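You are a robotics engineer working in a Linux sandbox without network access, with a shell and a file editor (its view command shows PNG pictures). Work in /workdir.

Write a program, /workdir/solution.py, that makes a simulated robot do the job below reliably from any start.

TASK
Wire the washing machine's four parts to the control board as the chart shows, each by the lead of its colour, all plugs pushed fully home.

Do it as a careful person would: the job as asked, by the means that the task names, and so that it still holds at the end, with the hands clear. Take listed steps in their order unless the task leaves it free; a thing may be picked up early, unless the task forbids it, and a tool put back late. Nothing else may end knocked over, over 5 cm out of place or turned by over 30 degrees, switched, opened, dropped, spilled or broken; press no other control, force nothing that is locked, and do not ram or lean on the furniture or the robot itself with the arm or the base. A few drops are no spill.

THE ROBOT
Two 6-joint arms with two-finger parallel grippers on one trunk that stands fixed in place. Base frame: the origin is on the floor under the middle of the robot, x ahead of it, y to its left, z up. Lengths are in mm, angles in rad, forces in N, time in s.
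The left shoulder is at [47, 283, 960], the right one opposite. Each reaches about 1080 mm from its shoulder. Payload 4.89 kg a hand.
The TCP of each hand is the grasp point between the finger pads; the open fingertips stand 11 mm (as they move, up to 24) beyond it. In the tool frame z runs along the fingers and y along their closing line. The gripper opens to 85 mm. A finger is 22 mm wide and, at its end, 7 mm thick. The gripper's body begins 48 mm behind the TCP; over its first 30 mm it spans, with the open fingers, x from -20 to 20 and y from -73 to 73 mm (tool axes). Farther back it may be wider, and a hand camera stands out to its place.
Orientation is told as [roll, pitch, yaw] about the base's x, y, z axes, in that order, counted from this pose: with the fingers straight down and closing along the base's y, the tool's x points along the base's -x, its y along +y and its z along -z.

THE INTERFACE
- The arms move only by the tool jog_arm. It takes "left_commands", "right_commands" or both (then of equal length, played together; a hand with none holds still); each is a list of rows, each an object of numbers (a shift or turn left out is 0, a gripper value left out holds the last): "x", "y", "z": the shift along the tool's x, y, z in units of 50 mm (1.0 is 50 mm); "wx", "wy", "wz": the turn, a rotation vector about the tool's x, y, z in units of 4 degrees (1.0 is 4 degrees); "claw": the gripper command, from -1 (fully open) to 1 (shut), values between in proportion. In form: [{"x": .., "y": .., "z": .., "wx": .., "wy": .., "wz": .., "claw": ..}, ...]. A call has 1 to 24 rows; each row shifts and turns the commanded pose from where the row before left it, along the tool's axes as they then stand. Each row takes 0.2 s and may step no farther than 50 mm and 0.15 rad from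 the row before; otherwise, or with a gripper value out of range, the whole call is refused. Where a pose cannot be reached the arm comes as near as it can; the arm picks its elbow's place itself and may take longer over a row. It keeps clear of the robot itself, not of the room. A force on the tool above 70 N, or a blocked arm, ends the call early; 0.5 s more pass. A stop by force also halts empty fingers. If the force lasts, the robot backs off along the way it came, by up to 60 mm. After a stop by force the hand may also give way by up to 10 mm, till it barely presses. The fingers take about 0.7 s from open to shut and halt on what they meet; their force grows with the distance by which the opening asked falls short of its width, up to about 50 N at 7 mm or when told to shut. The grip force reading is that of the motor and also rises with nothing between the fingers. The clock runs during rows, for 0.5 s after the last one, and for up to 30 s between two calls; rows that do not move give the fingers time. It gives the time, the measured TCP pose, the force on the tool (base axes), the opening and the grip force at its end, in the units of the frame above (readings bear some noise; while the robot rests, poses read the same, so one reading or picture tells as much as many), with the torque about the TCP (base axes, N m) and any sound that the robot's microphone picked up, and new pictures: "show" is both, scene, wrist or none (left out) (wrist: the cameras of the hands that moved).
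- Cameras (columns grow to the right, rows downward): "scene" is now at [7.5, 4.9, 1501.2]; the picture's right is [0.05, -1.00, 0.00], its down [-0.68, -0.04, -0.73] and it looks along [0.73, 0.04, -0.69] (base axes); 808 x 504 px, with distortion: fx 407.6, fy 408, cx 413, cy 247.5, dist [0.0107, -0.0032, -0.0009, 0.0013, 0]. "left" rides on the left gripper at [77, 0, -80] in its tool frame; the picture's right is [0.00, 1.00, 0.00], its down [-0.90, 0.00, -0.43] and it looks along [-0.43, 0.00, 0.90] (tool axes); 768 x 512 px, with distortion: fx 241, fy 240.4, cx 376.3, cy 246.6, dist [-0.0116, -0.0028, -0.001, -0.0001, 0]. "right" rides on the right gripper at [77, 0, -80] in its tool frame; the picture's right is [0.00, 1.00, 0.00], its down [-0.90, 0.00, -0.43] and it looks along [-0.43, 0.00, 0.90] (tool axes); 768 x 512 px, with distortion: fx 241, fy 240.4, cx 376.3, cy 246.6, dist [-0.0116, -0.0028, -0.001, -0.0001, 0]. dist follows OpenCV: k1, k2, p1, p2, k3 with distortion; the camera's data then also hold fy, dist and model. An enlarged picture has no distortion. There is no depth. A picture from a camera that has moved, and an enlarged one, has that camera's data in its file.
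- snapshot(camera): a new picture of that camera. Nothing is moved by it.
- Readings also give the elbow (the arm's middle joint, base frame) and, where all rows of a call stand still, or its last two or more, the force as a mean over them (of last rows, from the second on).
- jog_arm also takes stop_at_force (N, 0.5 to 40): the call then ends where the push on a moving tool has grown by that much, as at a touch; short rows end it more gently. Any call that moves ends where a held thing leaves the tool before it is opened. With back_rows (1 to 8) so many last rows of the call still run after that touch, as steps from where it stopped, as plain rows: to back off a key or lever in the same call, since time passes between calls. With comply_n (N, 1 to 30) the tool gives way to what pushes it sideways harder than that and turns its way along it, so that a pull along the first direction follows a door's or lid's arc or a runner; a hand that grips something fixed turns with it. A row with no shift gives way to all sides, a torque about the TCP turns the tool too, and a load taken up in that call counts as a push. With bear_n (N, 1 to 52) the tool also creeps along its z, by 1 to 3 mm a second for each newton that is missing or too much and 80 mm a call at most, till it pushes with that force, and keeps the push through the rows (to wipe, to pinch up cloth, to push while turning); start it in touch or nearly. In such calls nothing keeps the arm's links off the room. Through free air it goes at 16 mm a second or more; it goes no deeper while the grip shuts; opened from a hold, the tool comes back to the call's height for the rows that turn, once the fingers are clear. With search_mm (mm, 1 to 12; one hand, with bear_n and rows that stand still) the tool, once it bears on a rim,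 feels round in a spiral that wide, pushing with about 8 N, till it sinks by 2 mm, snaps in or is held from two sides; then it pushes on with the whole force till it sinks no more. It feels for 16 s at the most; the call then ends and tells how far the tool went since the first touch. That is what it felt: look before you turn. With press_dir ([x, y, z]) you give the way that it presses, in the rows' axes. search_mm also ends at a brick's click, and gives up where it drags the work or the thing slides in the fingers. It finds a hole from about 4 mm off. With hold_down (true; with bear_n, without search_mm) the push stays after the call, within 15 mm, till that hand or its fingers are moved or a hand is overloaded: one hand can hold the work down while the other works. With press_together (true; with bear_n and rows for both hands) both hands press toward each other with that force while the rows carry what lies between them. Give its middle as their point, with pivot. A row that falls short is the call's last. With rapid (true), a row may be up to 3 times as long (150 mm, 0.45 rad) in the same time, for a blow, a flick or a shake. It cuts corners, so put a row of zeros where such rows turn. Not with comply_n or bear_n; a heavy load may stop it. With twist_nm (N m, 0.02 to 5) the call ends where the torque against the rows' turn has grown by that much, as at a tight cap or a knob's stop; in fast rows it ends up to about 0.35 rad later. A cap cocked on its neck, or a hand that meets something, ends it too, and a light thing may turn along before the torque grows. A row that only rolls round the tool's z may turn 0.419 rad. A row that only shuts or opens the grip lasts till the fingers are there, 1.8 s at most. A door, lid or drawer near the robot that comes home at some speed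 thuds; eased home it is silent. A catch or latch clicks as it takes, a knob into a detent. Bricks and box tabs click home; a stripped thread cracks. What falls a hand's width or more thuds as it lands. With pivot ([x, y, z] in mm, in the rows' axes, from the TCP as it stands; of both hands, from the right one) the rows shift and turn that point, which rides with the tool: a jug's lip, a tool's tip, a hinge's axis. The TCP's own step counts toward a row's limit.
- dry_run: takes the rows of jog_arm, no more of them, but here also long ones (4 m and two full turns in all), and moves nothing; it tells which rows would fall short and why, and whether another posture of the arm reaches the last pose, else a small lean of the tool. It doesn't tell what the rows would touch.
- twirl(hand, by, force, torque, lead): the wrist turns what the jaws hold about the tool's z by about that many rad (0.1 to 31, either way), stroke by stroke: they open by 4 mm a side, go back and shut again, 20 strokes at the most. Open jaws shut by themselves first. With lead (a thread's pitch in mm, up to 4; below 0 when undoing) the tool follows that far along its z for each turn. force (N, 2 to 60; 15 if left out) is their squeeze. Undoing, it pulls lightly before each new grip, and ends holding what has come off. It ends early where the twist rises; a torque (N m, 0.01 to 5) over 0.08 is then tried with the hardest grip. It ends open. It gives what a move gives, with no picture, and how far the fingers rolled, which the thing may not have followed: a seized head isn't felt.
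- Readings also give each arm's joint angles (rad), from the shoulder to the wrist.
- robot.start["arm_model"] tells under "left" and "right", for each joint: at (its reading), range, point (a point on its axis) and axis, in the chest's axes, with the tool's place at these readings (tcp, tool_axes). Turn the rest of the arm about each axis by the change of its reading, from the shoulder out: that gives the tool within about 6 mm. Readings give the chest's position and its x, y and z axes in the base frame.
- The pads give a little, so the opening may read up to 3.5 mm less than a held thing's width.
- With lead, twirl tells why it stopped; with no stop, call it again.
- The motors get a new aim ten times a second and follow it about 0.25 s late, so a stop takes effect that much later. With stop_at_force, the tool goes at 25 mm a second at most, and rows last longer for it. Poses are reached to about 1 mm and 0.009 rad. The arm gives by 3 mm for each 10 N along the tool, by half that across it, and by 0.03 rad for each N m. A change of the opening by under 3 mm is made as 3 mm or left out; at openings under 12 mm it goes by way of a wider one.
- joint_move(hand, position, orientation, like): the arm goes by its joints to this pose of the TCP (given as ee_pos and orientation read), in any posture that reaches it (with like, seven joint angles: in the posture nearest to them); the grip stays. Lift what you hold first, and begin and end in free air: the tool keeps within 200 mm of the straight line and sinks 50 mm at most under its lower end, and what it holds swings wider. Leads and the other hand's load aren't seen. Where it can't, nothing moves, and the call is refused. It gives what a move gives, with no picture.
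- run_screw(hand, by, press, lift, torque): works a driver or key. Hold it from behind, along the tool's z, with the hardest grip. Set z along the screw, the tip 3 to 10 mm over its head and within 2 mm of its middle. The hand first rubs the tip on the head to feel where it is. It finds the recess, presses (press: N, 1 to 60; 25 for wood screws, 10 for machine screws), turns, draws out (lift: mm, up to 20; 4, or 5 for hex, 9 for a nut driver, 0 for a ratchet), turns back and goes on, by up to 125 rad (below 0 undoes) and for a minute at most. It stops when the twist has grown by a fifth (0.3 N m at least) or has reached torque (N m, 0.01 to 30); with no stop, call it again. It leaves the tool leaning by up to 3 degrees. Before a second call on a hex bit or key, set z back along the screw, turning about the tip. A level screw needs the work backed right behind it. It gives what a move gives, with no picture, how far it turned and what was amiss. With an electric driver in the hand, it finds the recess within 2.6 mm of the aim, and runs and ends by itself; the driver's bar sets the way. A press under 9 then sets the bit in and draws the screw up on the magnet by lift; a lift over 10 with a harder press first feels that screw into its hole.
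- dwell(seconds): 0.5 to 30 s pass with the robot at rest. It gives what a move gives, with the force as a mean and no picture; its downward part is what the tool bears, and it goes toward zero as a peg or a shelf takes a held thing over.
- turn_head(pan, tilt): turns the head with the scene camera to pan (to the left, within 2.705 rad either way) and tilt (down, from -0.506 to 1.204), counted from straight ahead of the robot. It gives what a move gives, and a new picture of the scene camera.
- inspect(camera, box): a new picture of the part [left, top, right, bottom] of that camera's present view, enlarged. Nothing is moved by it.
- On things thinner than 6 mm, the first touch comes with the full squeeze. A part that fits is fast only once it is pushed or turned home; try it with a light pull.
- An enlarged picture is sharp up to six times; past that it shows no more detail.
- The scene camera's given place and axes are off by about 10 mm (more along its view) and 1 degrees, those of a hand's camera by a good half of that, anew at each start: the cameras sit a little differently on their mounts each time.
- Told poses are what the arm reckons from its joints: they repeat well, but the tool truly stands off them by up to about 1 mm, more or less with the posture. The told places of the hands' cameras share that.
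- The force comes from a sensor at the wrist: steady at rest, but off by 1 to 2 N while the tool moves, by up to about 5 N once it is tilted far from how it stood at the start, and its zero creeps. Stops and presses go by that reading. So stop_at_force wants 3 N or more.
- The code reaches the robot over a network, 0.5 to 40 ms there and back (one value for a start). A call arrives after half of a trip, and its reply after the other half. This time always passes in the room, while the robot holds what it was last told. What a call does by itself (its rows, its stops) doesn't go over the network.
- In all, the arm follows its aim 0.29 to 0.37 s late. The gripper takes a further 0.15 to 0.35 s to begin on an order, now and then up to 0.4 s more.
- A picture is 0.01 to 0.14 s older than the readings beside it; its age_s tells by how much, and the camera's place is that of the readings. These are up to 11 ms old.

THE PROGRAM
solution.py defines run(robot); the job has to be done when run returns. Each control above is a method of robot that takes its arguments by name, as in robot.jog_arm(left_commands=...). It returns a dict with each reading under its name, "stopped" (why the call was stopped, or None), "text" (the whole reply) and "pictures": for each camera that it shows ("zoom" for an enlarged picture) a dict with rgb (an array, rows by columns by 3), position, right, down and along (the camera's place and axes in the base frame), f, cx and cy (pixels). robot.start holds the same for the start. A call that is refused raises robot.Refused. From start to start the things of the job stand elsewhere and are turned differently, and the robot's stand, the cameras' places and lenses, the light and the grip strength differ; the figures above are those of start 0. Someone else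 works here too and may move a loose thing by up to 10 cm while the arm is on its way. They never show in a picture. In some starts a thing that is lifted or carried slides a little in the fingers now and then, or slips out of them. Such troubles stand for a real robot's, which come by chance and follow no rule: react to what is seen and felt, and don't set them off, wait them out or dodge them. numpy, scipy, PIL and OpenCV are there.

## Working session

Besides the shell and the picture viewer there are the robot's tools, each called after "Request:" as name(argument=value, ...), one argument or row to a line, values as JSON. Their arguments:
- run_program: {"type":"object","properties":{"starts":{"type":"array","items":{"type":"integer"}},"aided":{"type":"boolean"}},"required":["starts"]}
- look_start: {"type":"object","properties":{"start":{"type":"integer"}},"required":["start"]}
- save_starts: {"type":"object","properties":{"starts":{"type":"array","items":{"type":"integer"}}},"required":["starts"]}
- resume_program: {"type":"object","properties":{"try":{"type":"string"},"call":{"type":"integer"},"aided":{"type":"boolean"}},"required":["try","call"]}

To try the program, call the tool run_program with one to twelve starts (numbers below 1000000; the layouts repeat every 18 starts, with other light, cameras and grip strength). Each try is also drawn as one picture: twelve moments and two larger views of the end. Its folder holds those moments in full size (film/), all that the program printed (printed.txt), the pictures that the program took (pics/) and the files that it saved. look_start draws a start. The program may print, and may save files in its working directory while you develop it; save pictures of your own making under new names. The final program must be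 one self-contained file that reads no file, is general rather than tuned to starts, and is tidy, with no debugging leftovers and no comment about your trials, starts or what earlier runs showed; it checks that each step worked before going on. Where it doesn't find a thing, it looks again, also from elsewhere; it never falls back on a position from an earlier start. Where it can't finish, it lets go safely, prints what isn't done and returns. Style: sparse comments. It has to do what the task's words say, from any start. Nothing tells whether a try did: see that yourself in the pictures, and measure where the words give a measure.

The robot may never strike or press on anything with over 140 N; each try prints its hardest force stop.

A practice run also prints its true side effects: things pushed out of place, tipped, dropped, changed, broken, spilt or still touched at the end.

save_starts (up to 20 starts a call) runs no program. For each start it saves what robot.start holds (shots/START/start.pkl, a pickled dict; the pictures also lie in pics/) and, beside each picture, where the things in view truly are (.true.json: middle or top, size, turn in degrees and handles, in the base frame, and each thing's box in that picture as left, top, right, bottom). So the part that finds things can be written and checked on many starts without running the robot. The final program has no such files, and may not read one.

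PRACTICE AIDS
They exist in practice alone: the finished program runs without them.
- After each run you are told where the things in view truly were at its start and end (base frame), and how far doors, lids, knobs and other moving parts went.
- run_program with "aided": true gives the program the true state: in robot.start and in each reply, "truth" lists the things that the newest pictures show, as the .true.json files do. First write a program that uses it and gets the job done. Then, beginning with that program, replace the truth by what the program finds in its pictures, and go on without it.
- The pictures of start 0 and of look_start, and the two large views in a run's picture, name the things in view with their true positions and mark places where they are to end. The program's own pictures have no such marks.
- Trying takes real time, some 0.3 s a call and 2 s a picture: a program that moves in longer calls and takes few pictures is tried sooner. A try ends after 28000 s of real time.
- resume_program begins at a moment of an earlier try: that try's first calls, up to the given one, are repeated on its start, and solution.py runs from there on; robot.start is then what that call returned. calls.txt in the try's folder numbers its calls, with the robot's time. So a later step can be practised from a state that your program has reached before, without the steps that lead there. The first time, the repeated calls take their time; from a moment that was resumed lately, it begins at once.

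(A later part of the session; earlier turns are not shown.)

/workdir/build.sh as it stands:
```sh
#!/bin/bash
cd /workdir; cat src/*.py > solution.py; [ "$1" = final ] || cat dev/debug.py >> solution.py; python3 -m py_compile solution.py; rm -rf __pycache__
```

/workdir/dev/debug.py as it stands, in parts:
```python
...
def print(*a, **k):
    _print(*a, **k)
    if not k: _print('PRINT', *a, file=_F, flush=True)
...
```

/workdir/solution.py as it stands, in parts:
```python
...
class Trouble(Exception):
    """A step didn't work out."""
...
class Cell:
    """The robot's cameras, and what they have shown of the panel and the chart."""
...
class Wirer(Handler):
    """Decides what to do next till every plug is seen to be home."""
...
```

```bash
cd /workdir && ./build.sh && cat >> solution.py <<'EOF'

_rw = Cell.read_wiring; _n = [0]
def _rw2(self, labels):
    r = _rw(self, labels); _n[0] += 1; print('wiring', _n[0], r, self.panel.p, self.table_edge)
    if _n[0] < 3: raise Trouble('test')
    return r
Cell.read_wiring = _rw2
_ne = Wirer.look_over_table; _m = [0]
def _ne2(self, shift=None):
    _m[0] += 1
    r = _ne(self, shift)
    return {c: [] for c in r} if _m[0] == 1 else r
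Wirer.look_over_table = _ne2
EOF
python3 -m py_compile solution.py; rm -rf __pycache__
```

```text
(no output)
```

Request:
run_program(
  starts=[74,79],
)

```text
start 74: the program ran to its end; ended at 1166 s after 470 calls; force stops 0; side effects: none; picture: runs/033_start74/film.png
truly, at the start (base frame, mm): red lead middle [789.0, -375.0, 743.0]; red plug middle [750.0, -202.0, 747.0], turned 15.0 degrees; red plug middle [838.0, -544.0, 747.0], turned -165.0 degrees; blue lead middle [658.0, 143.0, 743.0]; blue plug middle [670.0, 319.0, 747.0], turned -4.0 degrees; blue plug middle [647.0, -33.0, 747.0], turned 176.0 degrees; yellow lead middle [678.0, -310.0, 743.0]; yellow plug middle [705.0, -135.0, 747.0], turned -9.0 degrees; yellow plug middle [651.0, -484.0, 747.0], turned 171.0 degrees; green lead middle [664.0, 59.0, 744.0]; green plug middle [655.0, 235.0, 747.0], turned -2.0 degrees; green plug middle [643.0, -118.0, 747.0], turned 178.0 degrees
truly, at the end (base frame, mm): red lead middle [833.0, 41.0, 861.0]; red plug middle [840.0, 165.0, 796.0], turned 0.0 degrees; red plug middle [840.0, -86.0, 796.0], turned -180.0 degrees; blue lead middle [882.0, -27.0, 850.0]; blue plug middle [840.0, 60.0, 796.0], turned 0.0 degrees; blue plug middle [840.0, -134.0, 796.0], turned 180.0 degrees; yellow lead middle [823.0, -162.0, 852.0]; yellow plug middle [840.0, -38.0, 796.0], turned 0.0 degrees; yellow plug middle [840.0, -280.0, 796.0], turned 180.0 degrees; green lead middle [881.0, -273.0, 840.0]; green plug middle [839.0, -182.0, 796.0], turned 0.0 degrees; green plug middle [840.0, -380.0, 796.0], turned 180.0 degrees
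wiring 1 {'red': (3, 0), 'yellow': (2, 6), 'green': (5, 7), 'blue': (4, 1)} [ 839.3 -109.6  786.6] -230.0
test
wiring 2 {'red': (3, 0), 'yellow': (2, 6), 'green': (5, 7), 'blue': (4, 1)} [ 839.3 -109.6  786.6] -230.0
test
wiring 3 {'red': (3, 0), 'yellow': (2, 6), 'green': (5, 7), 'blue': (4, 1)} [ 839.3 -109.5  786.7] -230.0
all four leads are wired

start 79: the program ran to its end; ended at 1015 s after 414 calls; force stops 0; side effects: none; picture: runs/033_start79/film.png
truly, at the start (base frame, mm): red lead middle [747.0, -240.0, 743.0]; red plug middle [738.0, -63.0, 747.0], turned 3.0 degrees; red plug middle [757.0, -416.0, 747.0], turned -177.0 degrees; blue lead middle [655.0, 205.0, 743.0]; blue plug middle [658.0, 381.0, 747.0], turned -1.0 degrees; blue plug middle [651.0, 28.0, 747.0], turned 179.0 degrees; yellow lead middle [676.0, -241.0, 743.0]; yellow plug middle [648.0, -66.0, 747.0], turned 9.0 degrees; yellow plug middle [704.0, -415.0, 747.0], turned -171.0 degrees; green lead middle [715.0, 239.0, 743.0]; green plug middle [708.0, 415.0, 747.0], turned 2.0 degrees; green plug middle [721.0, 63.0, 747.0], turned -178.0 degrees
truly, at the end (base frame, mm): red lead middle [854.0, 142.0, 857.0]; red plug middle [840.0, 265.0, 796.0], turned 0.0 degrees; red plug middle [840.0, 14.0, 796.0], turned 180.0 degrees; blue lead middle [829.0, 76.0, 868.0]; blue plug middle [840.0, 160.0, 796.0], turned 0.0 degrees; blue plug middle [839.0, -34.0, 796.0], turned 180.0 degrees; yellow lead middle [821.0, -67.0, 845.0]; yellow plug middle [840.0, 62.0, 796.0], turned 0.0 degrees; yellow plug middle [840.0, -181.0, 796.0], turned 180.0 degrees; green lead middle [844.0, -189.0, 878.0]; green plug middle [840.0, -82.0, 796.0], turned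 0.0 degrees; green plug middle [840.0, -280.0, 796.0], turned -179.0 degrees
wiring 1 {'red': (3, 0), 'yellow': (2, 6), 'green': (5, 7), 'blue': (4, 1)} [839.   -9.9 786.3] -231.0
test
wiring 2 {'red': (3, 0), 'yellow': (2, 6), 'green': (5, 7), 'blue': (4, 1)} [839.1  -9.9 786. ] -231.0
test
wiring 3 {'red': (3, 0), 'yellow': (2, 6), 'green': (5, 7), 'blue': (4, 1)} [839.1  -9.9 785.7] -231.0
all four leads are wired
```

```bash
cd /workdir && ./build.sh final && cp -r src /tmp/src_v10 && cp solution.py /tmp/final_v10.py && tail -5 solution.py && grep -n 'open(\|truth\|pickle' solution.py; md5sum solution.py
```

```text
        print(f"not wired: {', '.join(self.undone())}" if self.undone() else "all four leads are wired")


def run(robot):
    Wirer(robot).wire()
39d6bc1574501fd19b28e004bbc21629  solution.py
```

Request:
run_program(
  starts=[108,109,110,111,112,113,114,115,116,117,118,119],
)

```text
start 108: the program ran to its end; ended at 1556 s after 630 calls; force stops 0; side effects: none; picture: runs/034_start108/film.png
truly, at the start (base frame, mm): red lead middle [753.0, -238.0, 743.0]; red plug middle [736.0, -63.0, 747.0], turned 6.0 degrees; red plug middle [771.0, -414.0, 747.0], turned -174.0 degrees; blue lead middle [753.0, 346.0, 744.0]; blue plug middle [758.0, 524.0, 747.0], turned 1.0 degrees; blue plug middle [767.0, 171.0, 747.0], turned -179.0 degrees; yellow lead middle [660.0, -118.0, 743.0]; yellow plug middle [640.0, 57.0, 747.0], turned 6.0 degrees; yellow plug middle [680.0, -294.0, 747.0], turned -174.0 degrees; green lead middle [724.0, 189.0, 743.0]; green plug middle [764.0, 361.0, 747.0], turned -13.0 degrees; green plug middle [684.0, 17.0, 747.0], turned 167.0 degrees
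truly, at the end (base frame, mm): red lead middle [862.0, 184.0, 850.0]; red plug middle [840.0, 315.0, 796.0], turned 0.0 degrees; red plug middle [840.0, 64.0, 796.0], turned 0.0 degrees; blue lead middle [865.0, 124.0, 837.0]; blue plug middle [840.0, 210.0, 796.0], turned 0.0 degrees; blue plug middle [840.0, 16.0, 796.0], turned 180.0 degrees; yellow lead middle [842.0, -14.0, 818.0]; yellow plug middle [840.0, 112.0, 796.0], turned 0.0 degrees; yellow plug middle [840.0, -130.0, 796.0], turned -180.0 degrees; green lead middle [846.0, -130.0, 879.0]; green plug middle [840.0, -32.0, 796.0], turned 0.0 degrees; green plug middle [840.0, -230.0, 796.0], turned 180.0 degrees
no clean grip on the blue plug (opening 30 mm)
no clean grip on the blue plug (opening 30 mm)
no clean grip on the blue plug (opening 30 mm)
the plug has slipped out of the fingers
the plug has slipped out of the fingers
all four leads are wired

start 109: the program ran to its end; ended at 917 s after 357 calls; force stops 0; side effects: none; picture: runs/034_start109/film.png
truly, at the start (base frame, mm): red lead middle [824.0, -335.0, 743.0]; red plug middle [804.0, -159.0, 747.0], turned 7.0 degrees; red plug middle [845.0, -510.0, 747.0], turned -173.0 degrees; blue lead middle [703.0, 118.0, 743.0]; blue plug middle [691.0, 294.0, 747.0], turned 4.0 degrees; blue plug middle [715.0, -58.0, 747.0], turned -176.0 degrees; yellow lead middle [749.0, -405.0, 743.0]; yellow plug middle [706.0, -234.0, 747.0], turned 14.0 degrees; yellow plug middle [793.0, -576.0, 747.0], turned -166.0 degrees; green lead middle [823.0, 170.0, 743.0]; green plug middle [843.0, 346.0, 747.0], turned -5.0 degrees; green plug middle [811.0, -6.0, 747.0], turned 175.0 degrees
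truly, at the end (base frame, mm): red lead middle [901.0, 41.0, 861.0]; red plug middle [890.0, 165.0, 796.0], turned 0.0 degrees; red plug middle [890.0, -86.0, 796.0], turned -180.0 degrees; blue lead middle [931.0, -42.0, 856.0]; blue plug middle [890.0, 60.0, 796.0], turned 0.0 degrees; blue plug middle [890.0, -134.0, 796.0], turned 180.0 degrees; yellow lead middle [883.0, -162.0, 867.0]; yellow plug middle [890.0, -38.0, 796.0], turned 0.0 degrees; yellow plug middle [889.0, -280.0, 796.0], turned 180.0 degrees; green lead middle [889.0, -290.0, 878.0]; green plug middle [890.0, -182.0, 796.0], turned 0.0 degrees; green plug middle [890.0, -380.0, 796.0], turned -180.0 degrees
all four leads are wired

start 110: the program ran to its end; ended at 1198 s after 488 calls; force stops 4, the hardest at 107 N; side effects: none; picture: runs/034_start110/film.png
truly, at the start (base frame, mm): red lead middle [789.0, -375.0, 743.0]; red plug middle [750.0, -202.0, 747.0], turned 15.0 degrees; red plug middle [838.0, -544.0, 747.0], turned -165.0 degrees; blue lead middle [658.0, 143.0, 743.0]; blue plug middle [670.0, 319.0, 747.0], turned -4.0 degrees; blue plug middle [647.0, -33.0, 747.0], turned 176.0 degrees; yellow lead middle [678.0, -310.0, 743.0]; yellow plug middle [705.0, -135.0, 747.0], turned -9.0 degrees; yellow plug middle [651.0, -484.0, 747.0], turned 171.0 degrees; green lead middle [664.0, 59.0, 744.0]; green plug middle [655.0, 235.0, 747.0], turned -2.0 degrees; green plug middle [643.0, -118.0, 747.0], turned 178.0 degrees
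truly, at the end (base frame, mm): red lead middle [848.0, 42.0, 863.0]; red plug middle [840.0, 165.0, 796.0], turned -1.0 degrees; red plug middle [840.0, -86.0, 796.0], turned 180.0 degrees; blue lead middle [882.0, -29.0, 852.0]; blue plug middle [840.0, 60.0, 796.0], turned 0.0 degrees; blue plug middle [840.0, -134.0, 796.0], turned 180.0 degrees; yellow lead middle [842.0, -162.0, 868.0]; yellow plug middle [840.0, -38.0, 796.0], turned 0.0 degrees; yellow plug middle [840.0, -280.0, 796.0], turned -180.0 degrees; green lead middle [810.0, -288.0, 867.0]; green plug middle [840.0, -182.0, 796.0], turned 0.0 degrees; green plug middle [840.0, -380.0, 796.0], turned -180.0 degrees
the right hand can't get to [ 500. -520. 1000.]
the right hand can't get to [ 500. -520. 1000.]
the right hand can't get to [ 500. -520. 1000.]
the right hand can't get to [ 500. -520. 1000.]
all four leads are wired

start 111: the program ran to its end; ended at 1082 s after 417 calls; force stops 0; side effects: none; picture: runs/034_start111/film.png
truly, at the start (base frame, mm): red lead middle [742.0, -142.0, 743.0]; red plug middle [692.0, 27.0, 747.0], turned 13.0 degrees; red plug middle [771.0, -317.0, 747.0], turned -167.0 degrees; blue lead middle [738.0, 295.0, 743.0]; blue plug middle [748.0, 471.0, 747.0], turned -3.0 degrees; blue plug middle [728.0, 119.0, 747.0], turned 177.0 degrees; yellow lead middle [758.0, -254.0, 745.0]; yellow plug middle [723.0, -78.0, 747.0], turned 15.0 degrees; yellow plug middle [813.0, -420.0, 747.0], turned -165.0 degrees; green lead middle [784.0, 241.0, 743.0]; green plug middle [800.0, 416.0, 747.0], turned -5.0 degrees; green plug middle [768.0, 65.0, 747.0], turned 175.0 degrees
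truly, at the end (base frame, mm): red lead middle [905.0, 192.0, 860.0]; red plug middle [890.0, 315.0, 796.0], turned 0.0 degrees; red plug middle [890.0, 64.0, 796.0], turned 180.0 degrees; blue lead middle [927.0, 122.0, 860.0]; blue plug middle [890.0, 210.0, 796.0], turned 0.0 degrees; blue plug middle [889.0, 16.0, 796.0], turned 180.0 degrees; yellow lead middle [877.0, -9.0, 866.0]; yellow plug middle [890.0, 112.0, 796.0], turned 0.0 degrees; yellow plug middle [890.0, -130.0, 796.0], turned 180.0 degrees; green lead middle [898.0, -140.0, 877.0]; green plug middle [890.0, -32.0, 796.0], turned 0.0 degrees; green plug middle [890.0, -230.0, 796.0], turned 180.0 degrees
all four leads are wired

start 112: the program ran to its end; ended at 1324 s after 509 calls; force stops 0; side effects: none; picture: runs/034_start112/film.png
truly, at the start (base frame, mm): red lead middle [784.0, -266.0, 743.0]; red plug middle [753.0, -92.0, 747.0], turned 10.0 degrees; red plug middle [816.0, -439.0, 747.0], turned -170.0 degrees; blue lead middle [741.0, 272.0, 743.0]; blue plug middle [805.0, 437.0, 747.0], turned -21.0 degrees; blue plug middle [677.0, 108.0, 747.0], turned 159.0 degrees; yellow lead middle [715.0, -313.0, 743.0]; yellow plug middle [670.0, -142.0, 747.0], turned 15.0 degrees; yellow plug middle [760.0, -484.0, 747.0], turned -165.0 degrees; green lead middle [712.0, 131.0, 744.0]; green plug middle [712.0, 308.0, 748.0], turned -1.0 degrees; green plug middle [712.0, -45.0, 747.0], turned 180.0 degrees
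truly, at the end (base frame, mm): red lead middle [858.0, 144.0, 853.0]; red plug middle [840.0, 265.0, 796.0], turned 0.0 degrees; red plug middle [839.0, 14.0, 796.0], turned 180.0 degrees; blue lead middle [865.0, 56.0, 871.0]; blue plug middle [840.0, 160.0, 796.0], turned 0.0 degrees; blue plug middle [840.0, -34.0, 796.0], turned 0.0 degrees; yellow lead middle [871.0, -64.0, 828.0]; yellow plug middle [840.0, -180.0, 796.0], turned 1.0 degrees; yellow plug middle [840.0, 62.0, 796.0], turned 180.0 degrees; green lead middle [836.0, -173.0, 875.0]; green plug middle [840.0, -82.0, 796.0], turned 0.0 degrees; green plug middle [840.0, -280.0, 796.0], turned -180.0 degrees
the plug has slipped out of the fingers
the yellow plug can't be reached
all four leads are wired

start 113: the program ran to its end; ended at 871 s after 335 calls; force stops 0; side effects: none; picture: runs/034_start113/film.png
truly, at the start (base frame, mm): red lead middle [784.0, -269.0, 747.0]; red plug middle [757.0, -94.0, 747.0], turned 8.0 degrees; red plug middle [808.0, -444.0, 748.0], turned -172.0 degrees; blue lead middle [687.0, 142.0, 743.0]; blue plug middle [708.0, 317.0, 747.0], turned -7.0 degrees; blue plug middle [665.0, -33.0, 747.0], turned 173.0 degrees; yellow lead middle [760.0, -371.0, 743.0]; yellow plug middle [699.0, -206.0, 747.0], turned 20.0 degrees; yellow plug middle [821.0, -537.0, 747.0], turned -160.0 degrees; green lead middle [760.0, 199.0, 743.0]; green plug middle [754.0, 375.0, 747.0], turned 2.0 degrees; green plug middle [767.0, 23.0, 747.0], turned -178.0 degrees
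truly, at the end (base frame, mm): red lead middle [852.0, 86.0, 858.0]; red plug middle [840.0, 215.0, 796.0], turned 0.0 degrees; red plug middle [840.0, -36.0, 796.0], turned -180.0 degrees; blue lead middle [886.0, 21.0, 845.0]; blue plug middle [840.0, 110.0, 796.0], turned 0.0 degrees; blue plug middle [840.0, -84.0, 796.0], turned 180.0 degrees; yellow lead middle [838.0, -111.0, 867.0]; yellow plug middle [840.0, 12.0, 796.0], turned 0.0 degrees; yellow plug middle [840.0, -230.0, 796.0], turned 180.0 degrees; green lead middle [863.0, -221.0, 869.0]; green plug middle [840.0, -132.0, 796.0], turned 0.0 degrees; green plug middle [840.0, -330.0, 796.0], turned 180.0 degrees
all four leads are wired

start 114: the program ran to its end; ended at 906 s after 353 calls; force stops 0; side effects: none; picture: runs/034_start114/film.png
truly, at the start (base frame, mm): red lead middle [816.0, -323.0, 743.0]; red plug middle [795.0, -148.0, 747.0], turned 7.0 degrees; red plug middle [837.0, -498.0, 747.0], turned -173.0 degrees; blue lead middle [750.0, 214.0, 743.0]; blue plug middle [747.0, 390.0, 747.0], turned 1.0 degrees; blue plug middle [752.0, 37.0, 747.0], turned -179.0 degrees; yellow lead middle [714.0, -242.0, 743.0]; yellow plug middle [695.0, -66.0, 747.0], turned 6.0 degrees; yellow plug middle [733.0, -417.0, 747.0], turned -174.0 degrees; green lead middle [776.0, 66.0, 743.0]; green plug middle [786.0, 241.0, 747.0], turned -6.0 degrees; green plug middle [748.0, -110.0, 747.0], turned 174.0 degrees
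truly, at the end (base frame, mm): red lead middle [889.0, 91.0, 862.0]; red plug middle [890.0, 214.0, 796.0], turned 0.0 degrees; red plug middle [890.0, -36.0, 796.0], turned 180.0 degrees; blue lead middle [936.0, 23.0, 843.0]; blue plug middle [890.0, 110.0, 796.0], turned 0.0 degrees; blue plug middle [890.0, -84.0, 796.0], turned 180.0 degrees; yellow lead middle [881.0, -110.0, 862.0]; yellow plug middle [890.0, 12.0, 796.0], turned 0.0 degrees; yellow plug middle [890.0, -230.0, 796.0], turned -180.0 degrees; green lead middle [920.0, -216.0, 828.0]; green plug middle [889.0, -132.0, 796.0], turned -180.0 degrees; green plug middle [890.0, -330.0, 796.0], turned 180.0 degrees
all four leads are wired

start 115: the program ran to its end; ended at 853 s after 337 calls; force stops 0; side effects: none; picture: runs/034_start115/film.png
truly, at the start (base frame, mm): red lead middle [747.0, -240.0, 743.0]; red plug middle [738.0, -63.0, 747.0], turned 3.0 degrees; red plug middle [757.0, -416.0, 747.0], turned -177.0 degrees; blue lead middle [655.0, 205.0, 743.0]; blue plug middle [658.0, 381.0, 747.0], turned -1.0 degrees; blue plug middle [651.0, 28.0, 747.0], turned 179.0 degrees; yellow lead middle [676.0, -241.0, 743.0]; yellow plug middle [648.0, -66.0, 747.0], turned 9.0 degrees; yellow plug middle [704.0, -415.0, 747.0], turned -171.0 degrees; green lead middle [715.0, 239.0, 743.0]; green plug middle [708.0, 415.0, 747.0], turned 2.0 degrees; green plug middle [721.0, 63.0, 747.0], turned -178.0 degrees
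truly, at the end (base frame, mm): red lead middle [852.0, 143.0, 861.0]; red plug middle [840.0, 265.0, 796.0], turned 0.0 degrees; red plug middle [840.0, 14.0, 796.0], turned 180.0 degrees; blue lead middle [888.0, 72.0, 835.0]; blue plug middle [840.0, 160.0, 796.0], turned 0.0 degrees; blue plug middle [840.0, -34.0, 796.0], turned 180.0 degrees; yellow lead middle [837.0, -64.0, 866.0]; yellow plug middle [840.0, 62.0, 796.0], turned 0.0 degrees; yellow plug middle [840.0, -181.0, 796.0], turned -179.0 degrees; green lead middle [864.0, -162.0, 854.0]; green plug middle [840.0, -82.0, 796.0], turned 179.0 degrees; green plug middle [840.0, -280.0, 796.0], turned 180.0 degrees
all four leads are wired

start 116: the program ran to its end; ended at 905 s after 361 calls; force stops 0; side effects: none; picture: runs/034_start116/film.png
truly, at the start (base frame, mm): red lead middle [735.0, -243.0, 743.0]; red plug middle [739.0, -66.0, 747.0], turned -1.0 degrees; red plug middle [732.0, -419.0, 747.0], turned 179.0 degrees; blue lead middle [659.0, 197.0, 743.0]; blue plug middle [639.0, 372.0, 747.0], turned 7.0 degrees; blue plug middle [679.0, 21.0, 747.0], turned -173.0 degrees; yellow lead middle [699.0, -237.0, 743.0]; yellow plug middle [700.0, -60.0, 747.0], turned 0.0 degrees; yellow plug middle [698.0, -413.0, 747.0], turned 180.0 degrees; green lead middle [764.0, 253.0, 743.0]; green plug middle [801.0, 426.0, 747.0], turned -11.0 degrees; green plug middle [735.0, 79.0, 747.0], turned 169.0 degrees
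truly, at the end (base frame, mm): red lead middle [857.0, 144.0, 857.0]; red plug middle [840.0, 265.0, 796.0], turned 0.0 degrees; red plug middle [840.0, 14.0, 796.0], turned 180.0 degrees; blue lead middle [886.0, 72.0, 844.0]; blue plug middle [840.0, 160.0, 796.0], turned 0.0 degrees; blue plug middle [840.0, -34.0, 796.0], turned -180.0 degrees; yellow lead middle [846.0, -63.0, 864.0]; yellow plug middle [840.0, 62.0, 796.0], turned 0.0 degrees; yellow plug middle [840.0, -180.0, 796.0], turned -180.0 degrees; green lead middle [819.0, -188.0, 874.0]; green plug middle [840.0, -82.0, 796.0], turned -1.0 degrees; green plug middle [840.0, -280.0, 796.0], turned -180.0 degrees
all four leads are wired

start 117: the program ran to its end; ended at 850 s after 342 calls; force stops 0; side effects: none; picture: runs/034_start117/film.png
truly, at the start (base frame, mm): red lead middle [754.0, -276.0, 743.0]; red plug middle [745.0, -100.0, 747.0], turned 3.0 degrees; red plug middle [763.0, -452.0, 747.0], turned -177.0 degrees; blue lead middle [640.0, 180.0, 743.0]; blue plug middle [641.0, 356.0, 747.0], turned 0.0 degrees; blue plug middle [640.0, 3.0, 747.0], turned 180.0 degrees; yellow lead middle [680.0, -173.0, 743.0]; yellow plug middle [688.0, 4.0, 747.0], turned -2.0 degrees; yellow plug middle [673.0, -349.0, 747.0], turned 178.0 degrees; green lead middle [766.0, 218.0, 743.0]; green plug middle [817.0, 388.0, 747.0], turned -13.0 degrees; green plug middle [740.0, 44.0, 747.0], turned 167.0 degrees
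truly, at the end (base frame, mm): red lead middle [861.0, 142.0, 856.0]; red plug middle [840.0, 265.0, 796.0], turned 0.0 degrees; red plug middle [840.0, 14.0, 796.0], turned 180.0 degrees; blue lead middle [886.0, 72.0, 844.0]; blue plug middle [840.0, 160.0, 796.0], turned 0.0 degrees; blue plug middle [840.0, -34.0, 796.0], turned 180.0 degrees; yellow lead middle [840.0, -63.0, 863.0]; yellow plug middle [840.0, 62.0, 796.0], turned 0.0 degrees; yellow plug middle [840.0, -180.0, 796.0], turned 180.0 degrees; green lead middle [815.0, -187.0, 873.0]; green plug middle [840.0, -82.0, 796.0], turned 0.0 degrees; green plug middle [840.0, -281.0, 796.0], turned -180.0 degrees
all four leads are wired

start 118: the program ran to its end; ended at 960 s after 383 calls; force stops 0; side effects: none; picture: runs/034_start118/film.png
truly, at the start (base frame, mm): red lead middle [787.0, -205.0, 743.0]; red plug middle [774.0, -29.0, 747.0], turned 4.0 degrees; red plug middle [800.0, -381.0, 747.0], turned -176.0 degrees; blue lead middle [727.0, 236.0, 743.0]; blue plug middle [757.0, 409.0, 747.0], turned -10.0 degrees; blue plug middle [696.0, 62.0, 747.0], turned 170.0 degrees; yellow lead middle [731.0, -276.0, 743.0]; yellow plug middle [724.0, -100.0, 747.0], turned 3.0 degrees; yellow plug middle [739.0, -452.0, 747.0], turned -177.0 degrees; green lead middle [823.0, 213.0, 743.0]; green plug middle [836.0, 390.0, 747.0], turned -3.0 degrees; green plug middle [817.0, 37.0, 747.0], turned 177.0 degrees
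truly, at the end (base frame, mm): red lead middle [901.0, 142.0, 861.0]; red plug middle [890.0, 265.0, 796.0], turned -1.0 degrees; red plug middle [890.0, 14.0, 796.0], turned -180.0 degrees; blue lead middle [936.0, 69.0, 842.0]; blue plug middle [890.0, 160.0, 796.0], turned 1.0 degrees; blue plug middle [890.0, -35.0, 796.0], turned 180.0 degrees; yellow lead middle [885.0, -62.0, 867.0]; yellow plug middle [890.0, 62.0, 796.0], turned 0.0 degrees; yellow plug middle [890.0, -180.0, 796.0], turned -180.0 degrees; green lead middle [913.0, -163.0, 855.0]; green plug middle [890.0, -82.0, 796.0], turned 180.0 degrees; green plug middle [890.0, -280.0, 796.0], turned 180.0 degrees
all four leads are wired

start 119: the program ran to its end; ended at 1253 s after 499 calls; force stops 16, the hardest at 122 N; side effects: none; picture: runs/034_start119/film.png
truly, at the start (base frame, mm): red lead middle [723.0, -253.0, 743.0]; red plug middle [723.0, -78.0, 747.0], turned 1.0 degrees; red plug middle [724.0, -427.0, 747.0], turned -178.0 degrees; blue lead middle [682.0, 233.0, 744.0]; blue plug middle [682.0, 409.0, 747.0], turned -1.0 degrees; blue plug middle [673.0, 56.0, 748.0], turned 172.0 degrees; yellow lead middle [713.0, -277.0, 744.0]; yellow plug middle [662.0, -105.0, 747.0], turned 9.0 degrees; yellow plug middle [772.0, -445.0, 747.0], turned -166.0 degrees; green lead middle [681.0, 156.0, 743.0]; green plug middle [715.0, 329.0, 747.0], turned -11.0 degrees; green plug middle [647.0, -16.0, 747.0], turned 170.0 degrees
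truly, at the end (base frame, mm): red lead middle [854.0, 142.0, 858.0]; red plug middle [840.0, 265.0, 796.0], turned 0.0 degrees; red plug middle [840.0, 14.0, 796.0], turned 180.0 degrees; blue lead middle [849.0, 71.0, 877.0]; blue plug middle [840.0, 160.0, 796.0], turned 0.0 degrees; blue plug middle [840.0, -34.0, 796.0], turned 180.0 degrees; yellow lead middle [827.0, -63.0, 866.0]; yellow plug middle [840.0, 62.0, 796.0], turned 0.0 degrees; yellow plug middle [840.0, -180.0, 796.0], turned -179.0 degrees; green lead middle [825.0, -178.0, 826.0]; green plug middle [840.0, -82.0, 796.0], turned -180.0 degrees; green plug middle [840.0, -280.0, 796.0], turned 180.0 degrees
the right hand can't get to [ 500. -520. 1000.]
the right hand can't get to [ 500. -520. 1000.]
the right hand can't get to [ 500. -520. 1000.]
the right hand can't get to [ 500. -520. 1000.]
the right hand can't get to [ 500. -520. 1000.]
the right hand can't get to [ 500. -520. 1000.]
the right hand can't get to [ 500. -520. 1000.]
the right hand can't get to [ 500. -520. 1000.]
the right hand can't get to [ 500. -520. 1000.]
the right hand can't get to [ 500. -520. 1000.]
the right hand can't get to [ 500. -520. 1000.]
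the right hand can't get to [ 500. -520. 1000.]
the right hand can't get to [ 500. -520. 1000.]
the right hand can't get to [ 500. -520. 1000.]
the right hand can't get to [ 500. -520. 1000.]
the right hand can't get to [ 500. -520. 1000.]
the green plug isn't in its socket
all four leads are wired
```

```bash
cd /workdir && ls runs/034_start110 runs/034_start110/film; grep -n -i 'stop' runs/034_start110/calls.txt | grep -v 'stop_at_force' | head -20 | cut -c1-300; echo; head -5 runs/034_start110/calls.txt | cut -c1-300
```

```text
runs/034_start110:
calls.txt
film
film.png
pics
printed.txt
solution.py

runs/034_start110/film:
00_0s.png
01_43s.png
02_93s.png
03_122s.png
04_182s.png
05_270s.png
06_383s.png
07_552s.png
08_769s.png
09_909s.png
10_1065s.png
11_1198s.png

1 3.7 s jog_arm
2 6.5 s jog_arm
3 6.5 s inspect
4 11.8 s jog_arm
5 11.9 s snapshot
```

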